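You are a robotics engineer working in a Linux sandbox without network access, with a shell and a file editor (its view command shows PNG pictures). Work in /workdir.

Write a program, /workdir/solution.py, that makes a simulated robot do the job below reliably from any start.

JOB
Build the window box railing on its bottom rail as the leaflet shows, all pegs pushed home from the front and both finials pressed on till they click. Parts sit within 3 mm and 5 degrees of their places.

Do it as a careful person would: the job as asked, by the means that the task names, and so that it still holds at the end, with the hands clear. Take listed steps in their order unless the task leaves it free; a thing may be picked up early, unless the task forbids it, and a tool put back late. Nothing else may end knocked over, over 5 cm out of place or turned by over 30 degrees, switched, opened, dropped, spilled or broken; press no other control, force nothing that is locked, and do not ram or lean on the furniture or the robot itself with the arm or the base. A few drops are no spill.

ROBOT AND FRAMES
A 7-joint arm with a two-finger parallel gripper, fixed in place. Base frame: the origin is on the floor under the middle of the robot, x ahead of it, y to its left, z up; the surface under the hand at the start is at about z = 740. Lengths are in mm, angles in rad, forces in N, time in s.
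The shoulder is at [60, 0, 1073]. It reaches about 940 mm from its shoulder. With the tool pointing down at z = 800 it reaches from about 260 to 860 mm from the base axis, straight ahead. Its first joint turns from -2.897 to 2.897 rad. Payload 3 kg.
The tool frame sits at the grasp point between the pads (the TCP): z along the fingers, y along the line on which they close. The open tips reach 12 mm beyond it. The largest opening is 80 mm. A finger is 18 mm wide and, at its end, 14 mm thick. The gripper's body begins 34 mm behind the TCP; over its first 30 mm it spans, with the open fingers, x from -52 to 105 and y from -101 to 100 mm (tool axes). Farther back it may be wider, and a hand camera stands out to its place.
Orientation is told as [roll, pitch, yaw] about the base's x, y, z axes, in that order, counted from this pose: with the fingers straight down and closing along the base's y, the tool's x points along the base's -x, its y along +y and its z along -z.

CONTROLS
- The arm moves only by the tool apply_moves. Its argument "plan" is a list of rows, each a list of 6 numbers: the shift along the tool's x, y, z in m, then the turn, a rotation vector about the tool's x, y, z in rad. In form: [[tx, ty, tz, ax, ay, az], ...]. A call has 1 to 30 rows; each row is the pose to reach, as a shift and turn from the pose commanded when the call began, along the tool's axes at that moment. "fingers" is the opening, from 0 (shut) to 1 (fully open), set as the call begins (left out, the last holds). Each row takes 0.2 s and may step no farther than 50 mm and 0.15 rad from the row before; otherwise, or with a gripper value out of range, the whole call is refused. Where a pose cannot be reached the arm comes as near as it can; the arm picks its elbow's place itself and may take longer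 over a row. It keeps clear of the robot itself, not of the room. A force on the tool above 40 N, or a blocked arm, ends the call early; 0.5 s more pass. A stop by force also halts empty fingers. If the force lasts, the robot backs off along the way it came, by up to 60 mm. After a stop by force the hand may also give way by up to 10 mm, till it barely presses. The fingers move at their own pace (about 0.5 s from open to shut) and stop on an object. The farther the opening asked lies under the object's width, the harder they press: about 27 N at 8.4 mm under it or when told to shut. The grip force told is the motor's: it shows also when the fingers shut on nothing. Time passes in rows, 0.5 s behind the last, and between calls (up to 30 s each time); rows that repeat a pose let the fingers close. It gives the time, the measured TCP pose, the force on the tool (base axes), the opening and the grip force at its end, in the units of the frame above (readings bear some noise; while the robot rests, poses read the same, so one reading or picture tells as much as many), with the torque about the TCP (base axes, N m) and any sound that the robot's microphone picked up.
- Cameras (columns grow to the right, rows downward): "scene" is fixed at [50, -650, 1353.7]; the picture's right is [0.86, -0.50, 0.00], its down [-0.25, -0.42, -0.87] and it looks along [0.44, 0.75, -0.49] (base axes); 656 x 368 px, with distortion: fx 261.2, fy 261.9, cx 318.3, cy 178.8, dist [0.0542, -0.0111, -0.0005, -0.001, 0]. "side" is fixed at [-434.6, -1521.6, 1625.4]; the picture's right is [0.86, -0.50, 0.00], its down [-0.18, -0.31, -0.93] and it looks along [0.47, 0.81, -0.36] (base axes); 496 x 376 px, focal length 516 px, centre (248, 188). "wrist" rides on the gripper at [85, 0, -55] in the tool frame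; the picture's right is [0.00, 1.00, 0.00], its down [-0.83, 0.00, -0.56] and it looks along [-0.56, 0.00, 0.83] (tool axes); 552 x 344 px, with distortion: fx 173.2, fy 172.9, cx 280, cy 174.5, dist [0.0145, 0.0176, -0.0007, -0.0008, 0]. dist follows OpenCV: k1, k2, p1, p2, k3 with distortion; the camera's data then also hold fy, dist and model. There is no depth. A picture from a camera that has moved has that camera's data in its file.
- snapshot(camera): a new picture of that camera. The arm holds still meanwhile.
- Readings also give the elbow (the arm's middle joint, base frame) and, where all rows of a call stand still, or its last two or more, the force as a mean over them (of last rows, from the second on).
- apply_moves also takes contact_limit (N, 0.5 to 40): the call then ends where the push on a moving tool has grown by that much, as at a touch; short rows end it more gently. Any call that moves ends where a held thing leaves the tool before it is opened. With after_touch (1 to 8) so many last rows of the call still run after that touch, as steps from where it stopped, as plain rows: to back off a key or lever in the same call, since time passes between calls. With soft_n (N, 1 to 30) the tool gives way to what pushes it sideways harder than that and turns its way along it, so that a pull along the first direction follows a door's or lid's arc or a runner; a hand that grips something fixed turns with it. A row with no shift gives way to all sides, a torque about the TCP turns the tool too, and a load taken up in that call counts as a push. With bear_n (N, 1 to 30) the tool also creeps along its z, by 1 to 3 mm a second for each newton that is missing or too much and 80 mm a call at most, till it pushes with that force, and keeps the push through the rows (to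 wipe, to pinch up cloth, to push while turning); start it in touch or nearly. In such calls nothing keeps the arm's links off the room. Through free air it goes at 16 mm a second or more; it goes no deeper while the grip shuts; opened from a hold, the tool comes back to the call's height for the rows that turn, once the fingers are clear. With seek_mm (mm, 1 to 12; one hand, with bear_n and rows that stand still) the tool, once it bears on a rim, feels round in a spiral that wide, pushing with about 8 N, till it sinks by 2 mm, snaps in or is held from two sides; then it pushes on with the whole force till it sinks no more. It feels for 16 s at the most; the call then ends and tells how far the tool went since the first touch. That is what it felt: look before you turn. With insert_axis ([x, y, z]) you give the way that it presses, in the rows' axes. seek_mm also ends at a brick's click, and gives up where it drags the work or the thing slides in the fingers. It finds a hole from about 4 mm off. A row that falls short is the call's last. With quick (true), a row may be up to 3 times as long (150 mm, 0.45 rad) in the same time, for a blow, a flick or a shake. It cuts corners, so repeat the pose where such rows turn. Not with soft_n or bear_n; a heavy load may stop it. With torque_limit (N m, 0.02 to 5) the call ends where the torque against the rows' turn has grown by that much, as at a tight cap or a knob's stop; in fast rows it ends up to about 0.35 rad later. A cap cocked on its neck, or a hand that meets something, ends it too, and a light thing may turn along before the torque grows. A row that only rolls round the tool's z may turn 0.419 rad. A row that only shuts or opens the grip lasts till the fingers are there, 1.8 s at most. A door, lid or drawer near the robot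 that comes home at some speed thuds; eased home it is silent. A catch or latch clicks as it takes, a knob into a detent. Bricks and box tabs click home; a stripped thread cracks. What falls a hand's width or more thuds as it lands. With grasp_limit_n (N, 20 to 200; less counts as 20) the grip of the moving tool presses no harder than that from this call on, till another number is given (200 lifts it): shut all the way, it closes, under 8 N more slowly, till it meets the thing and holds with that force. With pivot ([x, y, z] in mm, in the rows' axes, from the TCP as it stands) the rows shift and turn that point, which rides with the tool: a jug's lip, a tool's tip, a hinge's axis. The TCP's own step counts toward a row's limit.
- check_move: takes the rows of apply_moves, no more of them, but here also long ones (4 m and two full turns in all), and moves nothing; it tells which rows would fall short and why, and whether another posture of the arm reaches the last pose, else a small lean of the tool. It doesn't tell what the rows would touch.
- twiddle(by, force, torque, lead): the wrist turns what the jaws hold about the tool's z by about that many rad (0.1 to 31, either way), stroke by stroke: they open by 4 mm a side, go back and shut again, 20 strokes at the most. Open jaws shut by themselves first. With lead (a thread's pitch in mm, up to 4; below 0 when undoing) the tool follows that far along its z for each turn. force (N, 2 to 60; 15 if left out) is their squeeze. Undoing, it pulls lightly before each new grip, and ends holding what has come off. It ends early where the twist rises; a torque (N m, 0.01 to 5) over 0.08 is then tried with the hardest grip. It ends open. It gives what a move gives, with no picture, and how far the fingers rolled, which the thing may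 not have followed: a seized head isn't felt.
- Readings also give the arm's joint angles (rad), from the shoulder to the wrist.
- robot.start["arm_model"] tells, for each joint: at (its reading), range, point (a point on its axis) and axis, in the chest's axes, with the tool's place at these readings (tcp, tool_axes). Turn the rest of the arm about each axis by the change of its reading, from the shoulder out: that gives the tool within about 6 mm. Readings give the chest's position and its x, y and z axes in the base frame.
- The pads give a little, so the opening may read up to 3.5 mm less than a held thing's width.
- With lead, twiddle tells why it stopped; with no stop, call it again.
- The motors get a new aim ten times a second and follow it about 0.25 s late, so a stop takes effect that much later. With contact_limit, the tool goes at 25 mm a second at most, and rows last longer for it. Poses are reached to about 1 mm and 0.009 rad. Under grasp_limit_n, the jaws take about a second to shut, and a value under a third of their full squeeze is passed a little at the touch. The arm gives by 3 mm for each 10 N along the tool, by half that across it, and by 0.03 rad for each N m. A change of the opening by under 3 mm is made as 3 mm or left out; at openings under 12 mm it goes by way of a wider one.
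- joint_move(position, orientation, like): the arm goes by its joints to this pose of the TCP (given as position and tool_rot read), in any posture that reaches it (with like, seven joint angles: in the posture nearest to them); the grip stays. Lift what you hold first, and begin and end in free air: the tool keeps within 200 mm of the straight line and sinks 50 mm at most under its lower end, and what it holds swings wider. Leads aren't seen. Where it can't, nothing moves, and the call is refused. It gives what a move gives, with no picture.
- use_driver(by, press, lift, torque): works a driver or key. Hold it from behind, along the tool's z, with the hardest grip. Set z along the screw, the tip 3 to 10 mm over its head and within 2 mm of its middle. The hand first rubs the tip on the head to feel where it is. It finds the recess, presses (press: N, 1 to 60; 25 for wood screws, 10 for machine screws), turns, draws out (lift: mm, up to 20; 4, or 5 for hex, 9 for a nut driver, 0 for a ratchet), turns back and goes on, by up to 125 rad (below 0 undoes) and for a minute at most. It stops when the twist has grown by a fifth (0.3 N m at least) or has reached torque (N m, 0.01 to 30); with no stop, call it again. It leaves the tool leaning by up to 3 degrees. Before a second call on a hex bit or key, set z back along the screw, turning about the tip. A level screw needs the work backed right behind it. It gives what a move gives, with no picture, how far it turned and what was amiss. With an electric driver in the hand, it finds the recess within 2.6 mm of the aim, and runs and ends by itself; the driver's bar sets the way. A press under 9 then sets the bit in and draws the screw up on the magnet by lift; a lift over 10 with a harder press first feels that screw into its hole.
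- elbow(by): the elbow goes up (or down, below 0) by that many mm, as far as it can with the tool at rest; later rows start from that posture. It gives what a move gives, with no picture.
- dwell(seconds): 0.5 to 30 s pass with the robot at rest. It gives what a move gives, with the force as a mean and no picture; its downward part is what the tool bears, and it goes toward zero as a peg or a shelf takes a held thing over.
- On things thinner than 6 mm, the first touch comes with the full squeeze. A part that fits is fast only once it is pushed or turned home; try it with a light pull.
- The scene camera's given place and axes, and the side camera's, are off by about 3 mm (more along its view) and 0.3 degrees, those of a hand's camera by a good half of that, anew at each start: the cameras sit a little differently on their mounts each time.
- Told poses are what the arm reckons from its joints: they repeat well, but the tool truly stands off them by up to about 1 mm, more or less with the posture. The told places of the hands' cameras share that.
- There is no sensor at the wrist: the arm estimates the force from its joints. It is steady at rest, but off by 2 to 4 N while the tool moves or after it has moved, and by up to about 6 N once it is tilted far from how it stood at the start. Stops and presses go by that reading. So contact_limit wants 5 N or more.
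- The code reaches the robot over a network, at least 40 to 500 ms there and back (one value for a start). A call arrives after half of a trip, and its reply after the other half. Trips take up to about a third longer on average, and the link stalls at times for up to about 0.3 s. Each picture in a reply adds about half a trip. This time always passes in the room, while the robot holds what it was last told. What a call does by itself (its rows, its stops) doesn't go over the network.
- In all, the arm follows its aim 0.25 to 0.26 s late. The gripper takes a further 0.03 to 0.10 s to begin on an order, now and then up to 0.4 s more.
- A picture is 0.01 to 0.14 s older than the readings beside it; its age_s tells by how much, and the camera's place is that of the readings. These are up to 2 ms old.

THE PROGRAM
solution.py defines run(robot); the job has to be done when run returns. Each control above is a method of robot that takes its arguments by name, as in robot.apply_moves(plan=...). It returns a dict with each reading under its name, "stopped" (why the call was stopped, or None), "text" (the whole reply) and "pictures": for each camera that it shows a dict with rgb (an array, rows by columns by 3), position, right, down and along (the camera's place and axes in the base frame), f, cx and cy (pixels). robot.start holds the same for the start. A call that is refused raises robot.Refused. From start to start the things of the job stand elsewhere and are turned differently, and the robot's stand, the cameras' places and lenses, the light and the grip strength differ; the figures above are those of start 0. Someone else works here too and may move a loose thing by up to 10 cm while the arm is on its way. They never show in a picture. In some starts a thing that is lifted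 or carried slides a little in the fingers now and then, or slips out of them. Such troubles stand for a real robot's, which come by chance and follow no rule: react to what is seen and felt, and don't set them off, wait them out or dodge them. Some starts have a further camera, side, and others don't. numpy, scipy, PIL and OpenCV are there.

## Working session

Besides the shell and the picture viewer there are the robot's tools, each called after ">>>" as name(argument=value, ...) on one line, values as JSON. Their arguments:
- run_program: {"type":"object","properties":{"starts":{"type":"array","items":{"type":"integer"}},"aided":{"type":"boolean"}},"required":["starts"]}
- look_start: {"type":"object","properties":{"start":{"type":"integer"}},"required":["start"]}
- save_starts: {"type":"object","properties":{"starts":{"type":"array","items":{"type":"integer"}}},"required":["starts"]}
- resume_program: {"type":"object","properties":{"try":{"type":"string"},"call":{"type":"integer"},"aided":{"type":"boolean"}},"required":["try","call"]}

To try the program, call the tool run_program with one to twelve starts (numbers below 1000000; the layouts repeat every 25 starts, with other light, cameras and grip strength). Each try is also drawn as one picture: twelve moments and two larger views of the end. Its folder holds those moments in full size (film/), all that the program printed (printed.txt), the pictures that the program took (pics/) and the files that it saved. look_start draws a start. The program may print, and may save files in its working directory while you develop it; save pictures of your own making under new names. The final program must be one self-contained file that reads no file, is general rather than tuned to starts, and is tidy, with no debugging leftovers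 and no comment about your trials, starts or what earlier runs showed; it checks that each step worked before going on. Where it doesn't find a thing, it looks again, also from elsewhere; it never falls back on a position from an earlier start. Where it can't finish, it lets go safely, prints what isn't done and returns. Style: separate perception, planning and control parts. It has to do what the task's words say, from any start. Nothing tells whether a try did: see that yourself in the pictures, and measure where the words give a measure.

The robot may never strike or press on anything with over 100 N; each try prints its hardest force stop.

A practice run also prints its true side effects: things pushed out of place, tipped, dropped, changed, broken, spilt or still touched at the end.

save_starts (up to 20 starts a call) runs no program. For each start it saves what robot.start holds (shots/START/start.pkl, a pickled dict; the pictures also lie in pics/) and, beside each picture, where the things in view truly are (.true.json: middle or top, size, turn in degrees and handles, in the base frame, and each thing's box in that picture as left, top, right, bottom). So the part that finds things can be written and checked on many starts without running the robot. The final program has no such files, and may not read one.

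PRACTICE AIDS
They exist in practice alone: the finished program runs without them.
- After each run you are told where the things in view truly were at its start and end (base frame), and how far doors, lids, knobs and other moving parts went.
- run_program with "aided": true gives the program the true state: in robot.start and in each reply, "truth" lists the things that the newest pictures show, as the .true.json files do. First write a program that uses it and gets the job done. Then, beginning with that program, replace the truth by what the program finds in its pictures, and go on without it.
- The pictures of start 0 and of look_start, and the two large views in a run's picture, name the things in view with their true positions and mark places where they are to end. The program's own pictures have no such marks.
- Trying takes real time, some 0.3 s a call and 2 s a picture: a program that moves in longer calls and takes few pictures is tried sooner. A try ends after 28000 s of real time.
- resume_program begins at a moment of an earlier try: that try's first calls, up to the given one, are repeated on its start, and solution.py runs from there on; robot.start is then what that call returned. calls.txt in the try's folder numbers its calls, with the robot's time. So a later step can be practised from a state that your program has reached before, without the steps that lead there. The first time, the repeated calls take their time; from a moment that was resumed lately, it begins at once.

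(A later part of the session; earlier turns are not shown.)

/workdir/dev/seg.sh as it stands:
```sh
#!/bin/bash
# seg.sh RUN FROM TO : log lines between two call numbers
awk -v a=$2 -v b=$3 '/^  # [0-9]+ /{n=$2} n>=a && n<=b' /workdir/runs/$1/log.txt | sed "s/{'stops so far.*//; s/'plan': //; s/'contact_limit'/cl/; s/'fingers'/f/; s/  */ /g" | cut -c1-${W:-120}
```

View /workdir/runs/022_start121/film.png

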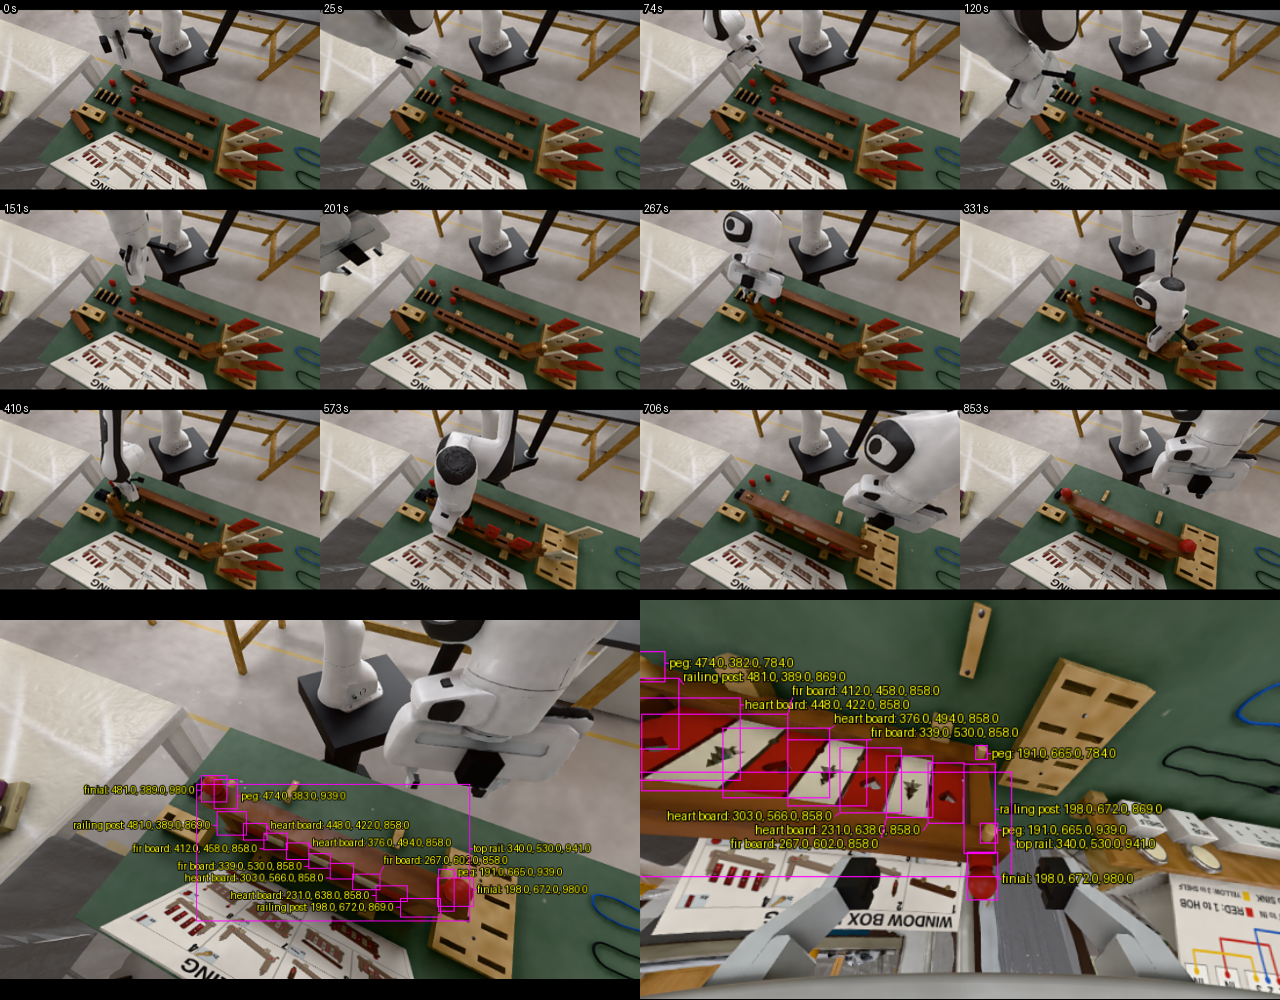

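```bash
cd /workdir && cat src/b_models.py
```

```text
# ======================================================================================
# MODELS
# The bench frame has its origin on the bench top under the middle of the bottom rail,
# x to the back, y to the left and z up. A part's frame has these axes once it is built in.
# ======================================================================================

OTHER, GREEN, BROWN, TAN, RED, CREAM, BLACK, PAPER, HAND = range(9)

RAIL_HALF_WIDTH, RAIL_HALF_LENGTH, RAIL_BOTTOM, RAIL_TOP = 22.0, 230.0, 18.0, 62.0
POST_YS = (200.0, -200.0)
SLOT_YS = tuple(51.0 * k for k in range(-3, 4))
POST_SHOULDERS, POST_HOLES = (-67.5, 55.5), (-84.5, 70.5)
POST_HEIGHT = RAIL_TOP - POST_SHOULDERS[0]
TOP_RAIL_HEIGHT = POST_HEIGHT + POST_HOLES[1]
BOARD_HEIGHT = RAIL_TOP - 22.0 + 78.0
FINIAL_HEIGHT = POST_HEIGHT + 86.0 + 24.0
PEG_SHOULDER = -12.5
BLOCK_TOP, BLOCK_HOLES = 40.0, ((45.0, -302.0), (45.0, -378.0))
RACK_FLOOR, RACK_TOP = 6.0, 26.0
RACK_SLOTS = tuple(itertools.product((-150.0, -90.0, -30.0, 30.0), (300.0, 370.0)))
CRADLE_YS = tuple(-281.0 - 36.0 * k for k in range(4))
BENCH_LOW, BENCH_HIGH = np.array([-290.0, -435.0]), np.array([303.0, 560.0])

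FACE_FRONT, FACE_BACK = turn(-90 * DEG * Y), turn(90 * DEG * Y)
HALF_TURN = turn(np.pi * Z)
TOOL_DOWN = turn(np.pi * Y)
WIDEST, FINGER_TIP, PAD_GIVE = 80.0, 12.2, 0.7


def both_faces(ring, material, at, half_thickness):
    """The two openings of a hole that runs through a part from front to back."""
    return [Opening(ring, material, at @ side @ FACE_FRONT @ shift(z=half_thickness))
            for side in (np.eye(4), HALF_TURN)]


def bottom_rail_shape():
    solids = [brick((-RAIL_HALF_WIDTH, -RAIL_HALF_LENGTH, RAIL_BOTTOM),
                    (RAIL_HALF_WIDTH, RAIL_HALF_LENGTH, RAIL_TOP), BROWN)]
    solids += [brick((-55, y - 16, 0), (55, y + 16, 30), TAN) for y in (-130, 130)]
    openings = [Opening(rectangle(5.35, 23.5), BROWN, shift(0, y, RAIL_TOP)) for y in SLOT_YS]
    for y in POST_YS:
        openings.append(Opening(rectangle(8.45, 11.5), BROWN, shift(0, y, RAIL_TOP)))
        openings += both_faces(circle(4.4), BROWN, shift(0, y, POST_HEIGHT + POST_HOLES[0]), RAIL_HALF_WIDTH)
    return Shape(solids, openings)


def post_shape():
    low, high = POST_SHOULDERS
    return Shape(
        [brick((-17, -17, low), (17, 17, high), BROWN, 2.1),
         Loft([rectangle(5, 8, -100.5), rectangle(8, 11, -96.5), rectangle(8, 11, low)], BROWN),
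         Loft([rectangle(8, 11, high), rectangle(8, 11, 82), rectangle(5.3, 8.3, 86)], BROWN),
         Loft([circle(4.9, 86), circle(4.9, 97.5), circle(3.2, 100.3)], TAN)],
        [opening for z in POST_HOLES for opening in both_faces(circle(4.5), BROWN, shift(z=z), 8)])


def peg_shape():
    return Shape([Loft([circle(8, -30), circle(8, PEG_SHOULDER)], TAN, FACE_BACK),
                  Loft([circle(4, PEG_SHOULDER), circle(4, 26.5), circle(1.4, 30.5)], TAN, FACE_BACK)])


def board_shape(material, half_cutout):
    """A board with chamfered ends; half_cutout is one side of its motif, from foot to top."""
    motif = [(z, y, 0) for y, z in half_cutout]
    motif += [(z, -y, 0) for y, z in half_cutout[-2:0:-1]]
    return Shape([Loft([rectangle(3.5, 21.5, -78), rectangle(5, 23, -75),
                        rectangle(5, 23, 75), rectangle(2.5, 20.5, 78)], material)],
                 both_faces(np.array(motif[::-1], float), material, np.eye(4), 5))


def top_rail_shape():
    openings = []
    for y in POST_YS:
        openings.append(Opening(rectangle(8.5, 11.5), BROWN, shift(0, y, 15)))
        openings += both_faces(circle(4.4), BROWN, shift(y=y), RAIL_HALF_WIDTH)
    openings.append(Opening(rectangle(10, 181), BROWN, shift(z=-15) @ TOOL_DOWN))
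    return Shape([brick((-RAIL_HALF_WIDTH, -RAIL_HALF_LENGTH, -15),
                        (RAIL_HALF_WIDTH, RAIL_HALF_LENGTH, 15), BROWN)], openings)


def finial_shape():
    return Shape([Ball(17, (0, 0, 7), RED), Loft([circle(14, -24), circle(14, -7)], RED)])


HEART_MOTIF = ((0, 1), (12.3, 16), (12.3, 23), (6.5, 27.5), (0, 22))
FIR_MOTIF = ((0, -4), (2.3, -4), (2.3, 1.5), (13, 1.5), (6, 13), (8.5, 13), (0, 34))

LANDMARKS = [
    bottom_rail_shape(),
    Shape([brick((19, -405, 0), (71, -275, BLOCK_TOP), TAN)],
          [Opening(rectangle(9, 12), TAN, shift(*hole, BLOCK_TOP)) for hole in BLOCK_HOLES]),
    Shape([brick((-190, y - 10, 0), (-120, y + 10, 12), TAN) for y in (-150, 150)]),
    Shape([brick((-170, 265, 0), (50, 405, RACK_TOP), TAN)]),
]
PEG_TRAY = Shape([brick((-97, -405, 0), (-30, -265, 3), BLACK)]
                 + [brick((-66, y - 7, 3), (-38, y + 7, 19), BLACK) for y in CRADLE_YS])
BENCH_TOP = Shape([brick((*BENCH_LOW, -20), (BENCH_HIGH[0], 1500, 0), GREEN)])
NEIGHBOUR = Shape([brick((-30, 488, 0), (BENCH_HIGH[0], 1500, 160), OTHER),
                   brick((60, 520, 160), (BENCH_HIGH[0], 1500, 340), OTHER)])
FIXTURES = LANDMARKS + [PEG_TRAY, BENCH_TOP, NEIGHBOUR]

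HAND_BODY = Shape([brick((-23, -104, -130), (23, 104, -36), HAND)])
FINGER = Shape([Loft([rectangle(9.4, 8.6, -9) + 7.8 * Y, rectangle(9, 7.4, 12) + 6.8 * Y], HAND),
                Loft([rectangle(10.8, 8, -26) + 18.5 * Y, rectangle(9.4, 5, -8) + 12 * Y], HAND),
                Loft([rectangle(10.8, 13, -45) + 13.5 * Y, rectangle(10.8, 8, -24) + 18.5 * Y], HAND)])


FIXED_BOXES = Boxes.between(
    ((*BENCH_LOW, -60), (BENCH_HIGH[0], 1500, 0)),
    ((-RAIL_HALF_WIDTH, -RAIL_HALF_LENGTH, RAIL_BOTTOM), (RAIL_HALF_WIDTH, RAIL_HALF_LENGTH, RAIL_TOP)),
    *(((-55, y - 16, 0), (55, y + 16, 30)) for y in (-130, 130)),
    *(((-190, y - 10, 0), (-120, y + 10, 12)) for y in (-150, 150)),
    ((19, -405, 0), (71, -275, BLOCK_TOP)),
    ((-170, 265, 0), (50, 405, RACK_TOP)),
    ((-97, -405, 0), (-30, -265, 3)),
    *(((-66, y - 7, 0), (-38, y + 7, 19)) for y in CRADLE_YS),
    ((-30, 488, 0), (BENCH_HIGH[0], 1500, 160)), ((50, 500, 0), (BENCH_HIGH[0], 1500, 360)),
    ((335, 100, -700), (1200, 1500, 1500)), ((560, -1500, -700), (1200, 100, 1500)),
    ((-600, -1500, -700), (1200, -620, 60)), ((-600, -1500, 0), (1200, -720, 300)),
)
UNSEEN_BOXES = Boxes.between(((*BENCH_LOW, 0), (*BENCH_HIGH, 205)), ((200, -300, 0), (320, 320, 275)))

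# The robot's own stand, in the chest's frame.
MAST = Boxes.between(((-205, 130, -400), (-125, 210, 600), 40))
FOOT = Boxes.between(((-228, -218, -450), (228, 218, -315), 15), ((-45, -105, -450), (165, 105, 100), 105),
                     ((-85, -145, -145), (205, 145, 145), 145))

CAMERA = shift(85, 0, -55) @ pose(np.array([Y, -unit([0.83, 0, 0.56]), unit([-0.56, 0, 0.83])]).T)
HAND_BOXES = Boxes.between(
    ((-20, -103, -62), (20, 103, -34), 4), ((-32, -103, -100), (32, 103, -58), 8),
    ((-52, -17, -82), (-20, 17, -45)), ((-47, -90, -165), (47, 47, -100), 15),
) + Boxes.between(((-17, -14, -24), (17, 14, 0))).at(CAMERA) + Boxes.rods(
    np.array([[88.0, 0, -76]]), np.array([[35.0, 0, -105]]), [14.0])
FINGER_BOXES = Boxes.between(((-9.2, 0, -8), (9.2, 14, FINGER_TIP), 1), ((-10.6, 0, -38), (10.6, 26.5, -24), 1)) + (
    Boxes.between(((-9.8, -12, -39), (9.8, 0, -1.5), 1)).at(shift(0, 14, FINGER_TIP) @ turn(18 * DEG * X)))
PAD_POINTS = np.mgrid[-7.5:8:3, 0:1, -4:12:3].reshape(3, -1).T


def jaws(tools, opening):
    """The poses of the two fingers, each with its pad's face in its own x-z plane."""
    out = pose(position=np.multiply.outer(np.divide(opening, 2), Y))
    return tools @ out, tools @ HALF_TURN @ out


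def hand_clearance(tools, opening, obstacles, most=15.0):
    return np.min([HAND_BOXES.at(tools).clearance(obstacles, most)]
                  + [FINGER_BOXES.at(jaw).clearance(obstacles, most) for jaw in jaws(tools, opening)], 0)


def turns_about(axis, count):
    return turn(np.outer(np.arange(count) * 2 * np.pi / count, axis))


def slides(axis, farthest):
    return pose(position=np.outer(np.arange(-farthest, farthest + 1, 6), axis))


@dataclass
class Grasps(Table):
    """Ways to put the hand to a part, in the part's frame."""
    tool: np.ndarray
    width: np.ndarray
    cost: np.ndarray


def pinches(boxes, *families, step=10):
    """Grasps from all sides of a part that leave the hand clear of it and the pads well on it.

    A family is the axis that the fingers close along, the part's width there, the points to
    aim at, and how far short of them the tool may stay.
    """
    rows = []
    for closing, width, centres, depths in families:
        level = pose(np.array([cross(closing, Z), closing, Z]).T)
        rows += [(shift(*centre) @ level @ spin @ shift(z=-depth), width, depth / 20 + np.linalg.norm(centre) / 300)
                 for centre in centres for depth in depths for spin in turns_about(Y, 360 // step)]
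    grasps = Grasps(*map(np.array, zip(*rows)))
    pads = PAD_POINTS @ grasps.tool[:, :3, :3].transpose(0, 2, 1) + grasps.tool[:, None, :3, 3]
    cover = boxes.contain(pads).mean(1)
    grasps.cost += 1 - cover
    return grasps[(cover > 0.13) & (hand_clearance(grasps.tool, grasps.width + 6, boxes) > 2.2)]


def rough_pinches(boxes, tools):
    """Grasps that meet a part at a slant or at its very end: good enough to get it out of a tight spot."""
    tools = tools.reshape(-1, 4, 4)
    points = np.mgrid[-10:11:5, -39:40:1.0, -8:13:5].reshape(3, -1).T
    inside = boxes.contain(points @ tools[:, :3, :3].transpose(0, 2, 1) + tools[:, None, :3, 3])
    grasps = Grasps(tools, 2 * (inside * abs(points[:, 1])).max(1) + 1, np.zeros(len(tools)))
    return grasps[inside.any(1) & (hand_clearance(tools, grasps.width + 6, boxes) > 1.5)]


def presses_from_above(*points):
    """The shut fingertips set flat on some points."""
    tools = np.array([shift(*point) @ spin @ TOOL_DOWN @ shift(z=-FINGER_TIP)
                      for point in points for spin in turns_about(Z, 8)])
    return Grasps(tools, np.zeros(len(tools)), np.zeros(len(tools)))


def touching(tools, point, way):
    """Tool poses shifted till the edge or corner of the shut fingertips that is foremost along a way is at a point."""
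    corners = rectangle(9, 14, FINGER_TIP) @ tools[:, :3, :3].transpose(0, 2, 1)
    ahead = (corners @ way)[..., None]
    foremost = ahead > ahead.max(1, keepdims=True) - 0.5
    return pose(tools[:, :3, :3], point - (corners * foremost).sum(1) / foremost.sum(1))


def presses_on_head():
    """The shut fingertips set at a slant against a peg's head."""
    tilts = np.arange(10, 51, 10) * DEG
    tools = (turn(np.outer(-tilts, Y))[:, None] @ turns_about(Z, 16) @ TOOL_DOWN).reshape(-1, 4, 4)
    costs = np.repeat(abs(tilts - 0.5), 16) + 1.2 * abs(tools[:, 0, 1])
    return Grasps(touching(tools, (-30, 0, -1.5), X), np.zeros(len(tools)), costs)


def fingertip_attitudes():
    tilts = turn(np.outer(np.arange(5, 66, 15), DEG * Y))
    return (turns_about(Z, 24)[:, None, None] @ tilts[:, None] @ turns_about(Z, 4) @ TOOL_DOWN).reshape(-1, 4, 4)


def touches_from_above(points):
    """An edge of the shut fingertips set on some points, from all sides."""
    tools = np.concatenate([touching(fingertip_attitudes(), point, -Z) for point in points])
    return Grasps(tools, np.zeros(len(tools)), np.zeros(len(tools)))


def touches_from_behind(point, way):
    """The shut fingertips set square to a level way behind a point; best so that their very ends lead."""
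    tools = touching(fingertip_attitudes(), point, -Z)
    tools[:, :2] = touching(tools, point, way)[:, :2]
    tools = tools[(way @ tools[:, :3, 2].T > -0.1) & (abs(way @ tools[:, :3, :2]).min(1) < 0.2)]
    blunt = way @ tools[:, :3, 2].T < 0.3 + 0.25 * abs(way @ tools[:, :3, 1].T)
    return Grasps(tools, np.zeros(len(tools)), 5.0 * blunt)


@dataclass(eq=False)
class Kind:
    """A kind of part in the kit."""
    name: str
    count: int
    shape: Shape
    boxes: Boxes             # its bulk, for keeping clear of it
    symmetries: np.ndarray   # the turns that leave it as it is
    end_for_end: np.ndarray
    lookalikes: list         # series of further changes of pose that leave it looking much the same
    rests: list              # the attitudes in which it is found on a level top, the steadiest first
    grasps: Grasps = None
    presses: Grasps = None
    rough: Grasps = None


UPSIDE_DOWN, ON_ITS_SIDE = turn(np.pi * X), turn(90 * DEG * X)


def post_kind():
    low, high = POST_SHOULDERS
    boxes = Boxes.between(((-17, -17, low), (17, 17, high)), ((-8, -11, -100.5), (8, 11, 86)),
                          ((-5, -5, 86), (5, 5, 100.5), 2))
    body = np.outer([-52, -34, -16, 0, 14, 28, 36, 44], Z)
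    grasps = pinches(boxes, (X, 34, body, (0, 7, 14)), (Y, 34, body, (0, 7, 14)),
                     (X, 16, [74 * Z, -84 * Z], (0, 5)), (Y, 22, [74 * Z, -84 * Z], (0, 5)))
    level = pinches(boxes, (X, 34, np.outer([-50, -20, 10, 38, 92], Z), (0, 7)), step=20).tool
    return Kind("post", 2, post_shape(), boxes, turns_about(Z, 2), shift(z=low + high) @ UPSIDE_DOWN,
                [slides(Z, 30), turns_about(Z, 24)[:12], slides(Z, 6)], [FACE_FRONT, ON_ITS_SIDE, np.eye(4)],
                grasps, presses_from_above(100.5 * Z), rough_pinches(boxes, turns_about(Z, 16)[:8, None] @ level))


def peg_kind():
    boxes = Boxes.between(((-31.5, -8, -8), (PEG_SHOULDER + 1.5, 8, 8), 7.5), ((PEG_SHOULDER, -4, -4), (30.5, 4, 4), 4))
    grasps = pinches(boxes, (Y, 16, np.outer([-21, -25], X), (0, 3, 5.5, 8)), step=5)
    level = pinches(boxes, (Y, 16, [-21 * X], (5.5, 8)), step=15).tool
    skews = turn(np.outer([-45, -30, -15, 15, 30, 45], DEG * Z))
    return Kind("peg", 4, peg_shape(), boxes, turns_about(X, 36), HALF_TURN, [], [turn(5 * DEG * Y)],
                grasps, presses_on_head(), rough_pinches(boxes, level[:, None] @ skews))


def board_kind(name, count, material, motif):
    boxes = Boxes.between(((-5, -23, -78), (5, 23, 78)))
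    grasps = pinches(boxes, (X, 10, [56 * Z, 66 * Z], (0, 4)), (Y, 46, np.outer([66, 45, 0], Z), (0, 9, 13, 17)))
    return Kind(name, count, board_shape(material, motif), boxes, turns_about(Z, 2), UPSIDE_DOWN, [slides(Z, 18)],
                [FACE_FRONT, np.eye(4)], grasps, presses_from_above(78 * Z))


def top_rail_kind():
    boxes = Boxes.between(((-RAIL_HALF_WIDTH, -RAIL_HALF_LENGTH, -15), (RAIL_HALF_WIDTH, RAIL_HALF_LENGTH, 15)))
    grasps = pinches(boxes, (X, 44, np.outer([-24, 0, 24], Y), (0, 6)), step=15)
    return Kind("top rail", 1, top_rail_shape(), boxes, turns_about(Z, 2), UPSIDE_DOWN, [slides(Y, 54)],
                [np.eye(4)], grasps, presses_from_above(15 * Z))


def finial_kind():
    boxes = Boxes.between(((-17, -17, -10), (17, 17, 24), 17), ((-14, -14, -24), (14, 14, -7), 4))
    return Kind("finial", 2, finial_shape(), boxes, turns_about(Z, 24), UPSIDE_DOWN, [],
                [np.eye(4), turn(85 * DEG * Y)], pinches(boxes, (Y, 34, [7 * Z], (0, 3, 6)), step=5),
                presses_from_above(24 * Z))


def leaflet_kind():
    """The leaflet on its stand: not a part of the kit, but it stands loose on the bench."""
    sheet = shift(-100) @ turn(33 * DEG * Y)
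    shape = Shape([Loft([rectangle(2, 212), rectangle(2, 212, 317)], PAPER, sheet),
                   brick((-96, -208, 0), (96, 208, 2), PAPER)])
    boxes = Boxes.between(((-6, -215, 0), (12, 215, 322))).at(sheet) + Boxes.between(
        ((-98, -211, 0), (100, 211, 3)), ((20, -211, 0), (100, 211, 170)))
    return Kind("leaflet", 1, shape, boxes, np.eye(4)[None], np.eye(4), [], [np.eye(4)])


LEAFLET, LEAFLET_PLACE = leaflet_kind(), shift(180)
POST, PEG, TOP_RAIL, FINIAL = post_kind(), peg_kind(), top_rail_kind(), finial_kind()
HEART, FIR = board_kind("heart board", 4, RED, HEART_MOTIF), board_kind("fir board", 3, CREAM, FIR_MOTIF)
KINDS = TOP_RAIL, POST, FINIAL, HEART, FIR, PEG


@dataclass(eq=False)
class Seat:
    """A place for a part, and how the part gets into it."""
    pose: np.ndarray
    way: np.ndarray = field(default_factory=lambda: -Z)  # the direction in which it goes in
    depth: float = 0.0    # how far it travels from the mouth till it is home
    hover: float = 22.0   # how far before the mouth it is lined up
    short: float = 0.0    # how far from home it is let go, to be pressed home afterwards
    force: float = 7.0    # the push that sets it in
    presses: tuple = ()   # the ever harder pushes that it needs after that
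    clicks: bool = False  # whether it is home only with a click
    catch: float = 2.5    # how far off the middle the mouth still takes it
    tries: int = 13       # at how many spots the mouth is felt for

    @property
    def travel(self):
        """The shift from where the part is let go back to where it is lined up."""
        return -self.way * (self.depth + self.hover - self.short)

    def backed(self, distance):
        return moved(self.pose, -distance * self.way)

    def misfit(self, part):
        """How far a part is from home: along the way in, across it, and as an angle."""
        offset = (self.pose - part.pose)[:3, 3]
        along = offset @ self.way
        angle = apart(self.pose @ part.kind.symmetries, part.pose)[1].min()
        if len(part.kind.symmetries) > 2:
            angle = np.arccos(np.clip(self.way @ part.pose[:3, :3] @ self.way, -1, 1))
        return along, np.linalg.norm(offset - along * self.way), angle

    def holds(self, part):
        """Whether a part has entered this seat, home or not."""
        along, across, angle = self.misfit(part)
        return -6 < along < self.depth - 3 and across < 7 and angle < 12 * DEG


def peg_seats(height):
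    return [Seat(shift(-RAIL_HALF_WIDTH - PEG_SHOULDER, y, height), X, depth=43, hover=6, short=22, force=14,
                 presses=(18, 30, 38, 40), tries=7) for y in POST_YS]


def board_seats(ys):
    return [Seat(shift(0, y, BOARD_HEIGHT), depth=22, force=12, catch=1.8) for y in ys]


STEPS = (
    ("posts", POST, [Seat(shift(0, y, POST_HEIGHT), depth=33, force=16, catch=3.2) for y in POST_YS]),
    ("lower pegs", PEG, peg_seats(POST_HEIGHT + POST_HOLES[0])),
    ("heart boards", HEART, board_seats(SLOT_YS[::2])),
    ("fir boards", FIR, board_seats(SLOT_YS[1::2])),
    ("top rail", TOP_RAIL, [Seat(shift(z=TOP_RAIL_HEIGHT), depth=45, force=16, catch=3.2)]),
    ("upper pegs", PEG, peg_seats(TOP_RAIL_HEIGHT)),
    ("finials", FINIAL, [Seat(shift(0, y, FINIAL_HEIGHT), depth=14.5, force=14, presses=(18, 28, 38, 40), clicks=True)
                         for y in POST_YS]),
)
SEATS = {kind: [seat for _, other, seats in STEPS if other is kind for seat in seats] for kind in KINDS}
RACK_SEATS = [Seat(shift(x, y, RACK_FLOOR + 78), depth=RACK_TOP - RACK_FLOOR, force=12) for x, y in RACK_SLOTS]
BLOCK_SEATS = [Seat(shift(x, y, BLOCK_TOP - POST_SHOULDERS[0]), depth=33, force=16) for x, y in BLOCK_HOLES]
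TRAY_PLACES = [shift(-62.8, y, 20.3) for y in CRADLE_YS]
OPEN_BENCH = np.array([[-220.0, -300.0], [-95.0, 215.0]])   # where a part that falls is easiest to get again
WORKROOM = Boxes.between(((-125, -262, 0), (75, 262, 270)))
HOLDERS = {POST: BLOCK_SEATS, HEART: RACK_SEATS, FIR: RACK_SEATS, TOP_RAIL: [Seat(shift(-164, 0, 27))]}
```

```bash
cd /workdir; W=130 dev/seg.sh 022_start121 125 160; grep -n "^move" runs/022_start121/log.txt | head -6
```

```text
 # 125 joint 212.4 {} [ 19.6 -300.9 266.4] F [ 1. -0. 1.] w 80.1 0.01 
 # 126 joint 213.8 {} [ 87.2 -281.2 294.7] F [ 1. -0. 0.] w 80.1 0.0 
 # 127 apply 214.5 {1} [ 87. -281.1 294.7] F [1. 0. 0.] w 80.1 
 # 128 snap
 # 129 joint 217.0 {} [ -59.6 -107.7 322.3] F [ 1. -1. 0.] w 80.1 0.1 
 # 130 apply 218.3 {4} [-121.6 -115.9 286.2] F [ 0. -1. 1.] w 80.1 
 # 131 snap
 # 132 joint 220.2 {} [-95.7 -83.8 305.8] F [ 1. -1. -1.] w 80.1 0.04 
 # 133 joint 221.5 {} [-76.8 0.2 269.3] F [ 3. -2. 1.] w 80.1 0.01 
 # 134 apply 222.3 {1} [-76.9 0.1 269.2] F [ 2. -1. 1.] w 80.1 
 # 135 snap
UPDATE [('hear', [30, 300, 83]), ('fir ', [-30, 300, 84]), ('fir ', [-90, 300, 84]), ('hear', [-150, 300, 84]), ('hear', [-90, 371
move Transfer post [110, -360, 17] [0, -200, 130] 2.66 t 222.3
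 # 136 apply 236.6 {1, f: 0.39} [-76.9 0.1 269.2] F [ 2. -1. 1.] w 30.7 
 # 137 joint 238.7 {} [ 83.4 -372.6 232.3] F [ 0. -1. 0.] w 30.7 0.0 
 # 138 joint 240.2 {} [ 68.8 -461.4 211.1] F [-0. -1. 0.] w 30.7 0.01 
 # 139 apply 242.1 {7} [ 68.8 -461.7 59.2] F [ 0. -1. 0.] w 30.7 
 # 140 snap
 confirm post True [ 0. 0.1 -0.4 -0. 0.1 -0.6] 0.98 0.85 8880
 # 141 apply 243.5 {3} [ 74.9 -447.2 41.1] F [ 0. -1. -0.] w 30.7 
 # 142 apply 245.9 {9, cl: 8.0} [ 81.5 -431.4 21.5] F [ 1. -1. -1.] w 30.7 
 # 143 apply 246.8 {1, f: 0.0} [ 81.4 -431.3 21.2] F [ 1. -1. -0.] w 22.1 
 # 144 apply 248.4 {5} [ 81.7 -431.5 60.9] F [ 0. -1. -1.] w 22.1 
 # 145 snap
 grip [ 0. -0. 0. 0. -0. -0.] 0.91 0.40 17102
 # 146 apply 250.4 {3} [ 30.2 -431.7 111.8] F [ 1. -0. -1.] w 22.1 
 # 147 joint 252.3 {} [ -70.8 -291. 171.5] F [ 1. -1. -1.] w 22.1 0.05 
 # 148 joint 254.1 {} [ -79.2 -239.7 222.5] F [ 0. -0. -1.] w 22.1 0.03 
 # 149 joint 255.8 {} [-110.4 -210.6 252.2] F [ 0. 0. -1.] w 22.1 0.04 
 # 150 joint 257.6 {} [ -3.5 -199.4 261.4] F [ 0. -0. -1.] w 22.1 0.02 
 # 151 apply 258.3 {1, cl: 12.0} [ -3.8 -199.6 261.5] F [-0. -0. -1.] w 22.1 
 # 152 snap
 grip [ 0. -0. 0. -0. 0. 0.] 0.93 0.65 17043
 # 153 apply 261.9 {1} [ -3.8 -199.6 261.4] F [-0. -0. -1.] w 22.1 
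 # 154 apply 266.8 {20, cl: 8.0} [ -3.6 -199.8 206.9] F [-1. -1. -1.] w 22.1 stopped in row 20: 
 # 155 apply 267.9 {2, cl: 8.0} [ -3.5 -199.7 206.9] F [-1. -1. -1.] w 22.1 stopped in row 2: 
 inserted 0.42 calls 3
 # 156 apply 268.9 {1, f: 0.46} [ -3.5 -199.7 206.9] F [-1. -0. -2.] w 36.9 
 # 157 apply 270.6 {5} [ -42.5 -199.8 238.5] F [-1. -0. -0.] w 36.9 
 # 158 snap
 confirm post True [-1.2 0.2 0. 0.1 -0.9 -0.1] 0.93 0.87 8767
move Transfer peg [-62, -389, 21] [-10, 200, 45] 2.06 t 270.6
 # 159 apply 279.4 {1, f: 0.3} [ -42.3 -200.1 238.7] F [-1. 0. -1.] w 23.9 
 # 160 joint 281.5 {} [ -69.2 -247.4 276.9] F [ 0. -0. 0.] w 23.9 0.02 
36:move Transfer post [-232, -268, 17] [0, 200, 130] 1.64 t 37.3
62:move Transfer post [110, -360, 17] [0, -200, 130] 1.63 t 97.6
105:move Transfer post [110, -360, 17] [0, -200, 130] 1.67 t 155.1
150:move Transfer post [110, -360, 17] [0, -200, 130] 2.66 t 222.3
179:move Transfer peg [-62, -389, 21] [-10, 200, 45] 2.06 t 270.6
226:move Transfer finial [-95, -191, 25] [-211, -293, 24] 0.31 t 335.6
```

```bash
cd /workdir && sed -n '55,60p;96,99p;137,140p' runs/022_start121/calls.txt | cut -c1-400; cat dev/snap.py; cat dev/lib.py; cat dev/state.py; cat src/a_geometry.py | sed -n 1,110p
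```

```text
55 108.6 s joint_move
56 111.2 s joint_move
57 112.7 s joint_move
58 115.3 s apply_moves
59 118.3 s apply_moves
60 120.2 s joint_move
96 173.6 s joint_move
97 175.4 s joint_move
98 177.5 s apply_moves
99 179.5 s apply_moves
137 238.7 s joint_move
138 240.2 s joint_move
139 242.1 s apply_moves
140 242.2 s snapshot
import os; os.environ['OMP_NUM_THREADS']='1'
from lib import *
KN={k.name:k for k in S.KINDS+(S.LEAFLET,)}
import functools
@functools.lru_cache
def traits(run):
    return np.median([S.camera_traits(cv2.imread(f)[:,:,::-1]) for f in sorted(glob.glob(f'/workdir/runs/{run}/s[0-9]*.jpg'))[:11]],0)
def load(run,n):
    d=pickle.load(open(f'/workdir/runs/{run}/s{n:04d}.pkl','rb')); p=dict(d['pic']); p['rgb']=cv2.imread(f'/workdir/runs/{run}/s{n:04d}.jpg')[:,:,::-1]
    T=S.inverse(d['frame'])@toolpose(d['reading']); w=d['reading']['gripper_width']
    hand=[S.Body(S.HAND_BODY,T)]+[S.Body(S.FINGER,j) for j in S.jaws(T,w)]
    v=S.View(p,hand,traits(run)); v.pose=S.inverse(d['frame'])@v.pose@(d['mount'] if d['cam']=='wrist' else np.eye(4))
    parts=[S.Part(KN[k].shape,P,KN[k],b) for k,P,b,h in d['parts']]; held=[q for q,x in zip(parts,d['parts']) if x[3]]
    return d,v,T,parts,(held[0] if held else None)
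if __name__=='__main__':
    run=sys.argv[1]; ims=[]
    for n in sys.argv[2:]:
        d,v,T,parts,held=load(run,int(n)); b=S.FIXED+parts
        ims.append(overlay(v,b,2 if len(sys.argv)<=4 else 1,only=S.FIXED[:4]+parts))
    if len(ims)%2 and len(ims)>2: ims.append(ims[0]*0)
    cv2.imwrite('/workdir/v/a.png',np.vstack(ims) if len(ims)<=2 else np.vstack([np.hstack(ims[i:i+2]) for i in range(0,len(ims),2)]))
import glob,pickle,sys,types,numpy as np,cv2
sys.path.insert(0,'/workdir/dev')
from mont import mont
S=types.ModuleType('S'); sys.modules['S']=S
for f in sorted(glob.glob('/workdir/src/*.py')): exec(compile(open(f).read(),f,'exec'),S.__dict__)
np.set_printoptions(precision=2,suppress=True,linewidth=170)
def toolpose(r): return S.pose(S.Rotation.from_euler('xyz',r['tool_rot']).as_matrix()@np.diag([-1.,1,-1]),r['position'])
def overlay(view,bodies,s=3,only=None,crop=None):
    im=cv2.resize(view.rgb[:,:,::-1].astype(np.uint8),None,fx=s,fy=s,interpolation=cv2.INTER_CUBIC)
    for b in (only or bodies):
        e=S.visible_edges(view,b,bodies)
        for p,k in zip(e['pixels'],e['kind']): cv2.circle(im,tuple(np.int32(np.round((p+.5)*s-.5))),1,[(255,255,0),(255,0,255),(0,255,255)][k],-1)
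    if crop is not None:
        c=np.int32((view.project(np.array(crop[0],float))[0]+.5)*s); w,h=crop[1:]
        im=cv2.getRectSubPix(im,(w,h),(float(np.clip(c[0],0,im.shape[1]-1)),float(np.clip(c[1],0,im.shape[0]-1))))
    return im[::-1,::-1].copy() if view.hand else im
def hand(r):
    T=toolpose(r); w=r['gripper_width']; return [S.Body(S.HAND_BODY,T),S.Body(S.FINGER,T@S.shift(y=w/2)),S.Body(S.FINGER,T@S.HALF_TURN@S.shift(y=w/2))]
from lib import *
from S import *
import os
def state(run,n):
    f=sorted(x for x in glob.glob(f'/workdir/runs/{run}/s[0-9]*.pkl') if int(x[-8:-4])<=n)[-1]; d=pickle.load(open(f,'rb'))
    K={k.name:k for k in KINDS+(LEAFLET,)}; parts=[Part(K[a].shape,p,K[a],b) for a,p,b,h in d['parts']]
    st=pickle.load(open(f'/workdir/shots/{int(run.split("start")[1])%25}/start.pkl','rb'))
    return d,parts,Planner(Kinematics(st,d['frame']),parts,np.random.default_rng(0)),np.array(d['reading']['joint angles'])
"""Build the window box railing on its bottom rail, in the order of the leaflet.

The file has five parts: geometry (poses and solids), models (the kit, the bench and the
hand), perception, planning and control. Lengths are in mm, angles in rad, and a pose is a
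4 x 4 matrix.
"""
import itertools
from collections import Counter
from contextlib import contextmanager, suppress
from dataclasses import dataclass, field
from functools import lru_cache

import cv2
import numpy as np
from scipy import linalg, ndimage
from scipy.sparse.csgraph import dijkstra
from scipy.spatial.transform import Rotation

# ======================================================================================
# GEOMETRY
# ======================================================================================

X, Y, Z = np.eye(3)
DEG = np.pi / 180


def unit(v):
    v = np.asarray(v, float)
    return v / np.maximum(np.linalg.norm(v, axis=-1, keepdims=True), 1e-12)


def cross(a, b):
    return np.stack([a[..., 1] * b[..., 2] - a[..., 2] * b[..., 1],
                     a[..., 2] * b[..., 0] - a[..., 0] * b[..., 2],
                     a[..., 0] * b[..., 1] - a[..., 1] * b[..., 0]], -1)


def pose(rotation=np.eye(3), position=(0, 0, 0)):
    """A pose, or a stack of poses, from rotation matrices and positions."""
    rotation, position = np.asarray(rotation, float), np.asarray(position, float)
    result = np.zeros(np.broadcast_shapes(rotation.shape[:-2], position.shape[:-1]) + (4, 4))
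    result[..., :3, :3], result[..., :3, 3], result[..., 3, 3] = rotation, position, 1
    return result


def shift(x=0.0, y=0.0, z=0.0):
    result = np.eye(4)
    result[:3, 3] = x, y, z
    return result


def turn(rotation_vector):
    return pose(Rotation.from_rotvec(rotation_vector).as_matrix())


def inverse(frame):
    back = np.swapaxes(frame[..., :3, :3], -1, -2)
    return pose(back, -(back @ frame[..., :3, 3:])[..., 0])


def place(frame, points):
    """Points given in a frame, told in that frame's parent."""
    return np.asarray(points, float) @ frame[:3, :3].T + frame[:3, 3]


def from_twist(twist):
    """The pose that six numbers stand for: a shift and a rotation vector."""
    twist = np.asarray(twist, float)
    return pose(Rotation.from_rotvec(twist[..., 3:]).as_matrix(), twist[..., :3])


def to_twist(frame):
    return np.concatenate([frame[..., :3, 3],
                           Rotation.from_matrix(frame[..., :3, :3]).as_rotvec()], -1)


def apart(a, b):
    """Distance and angle between two poses."""
    twist = to_twist(inverse(a) @ b)
    return np.linalg.norm(twist[..., :3], axis=-1), np.linalg.norm(twist[..., 3:], axis=-1)


def between(a, b, share):
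    """The poses that lie the given shares of the straight way from a to b."""
    return a @ from_twist(np.multiply.outer(share, to_twist(inverse(a) @ b)))


def moved(frame, offset):
    """The pose shifted along its parent's axes."""
    return shift(*offset) @ frame


def rectangle(half_x, half_y, z=0.0):
    return np.array([[half_x, -half_y, z], [half_x, half_y, z],
                     [-half_x, half_y, z], [-half_x, -half_y, z]], float)


def circle(radius, z=0.0, corners=16):
    angle = (np.arange(corners) + 0.5) * 2 * np.pi / corners
    radius = radius * np.pi / (corners * np.sin(np.pi / corners))
    return np.c_[radius * np.cos(angle), radius * np.sin(angle), np.full(corners, z)]


OUTLINE, CREASE, RIM = range(3)


def sample_edges(edges):
    """Points along (start, end, ...) edges, with their directions and further data."""
    rows = []
    for start, end, *data in edges:
```

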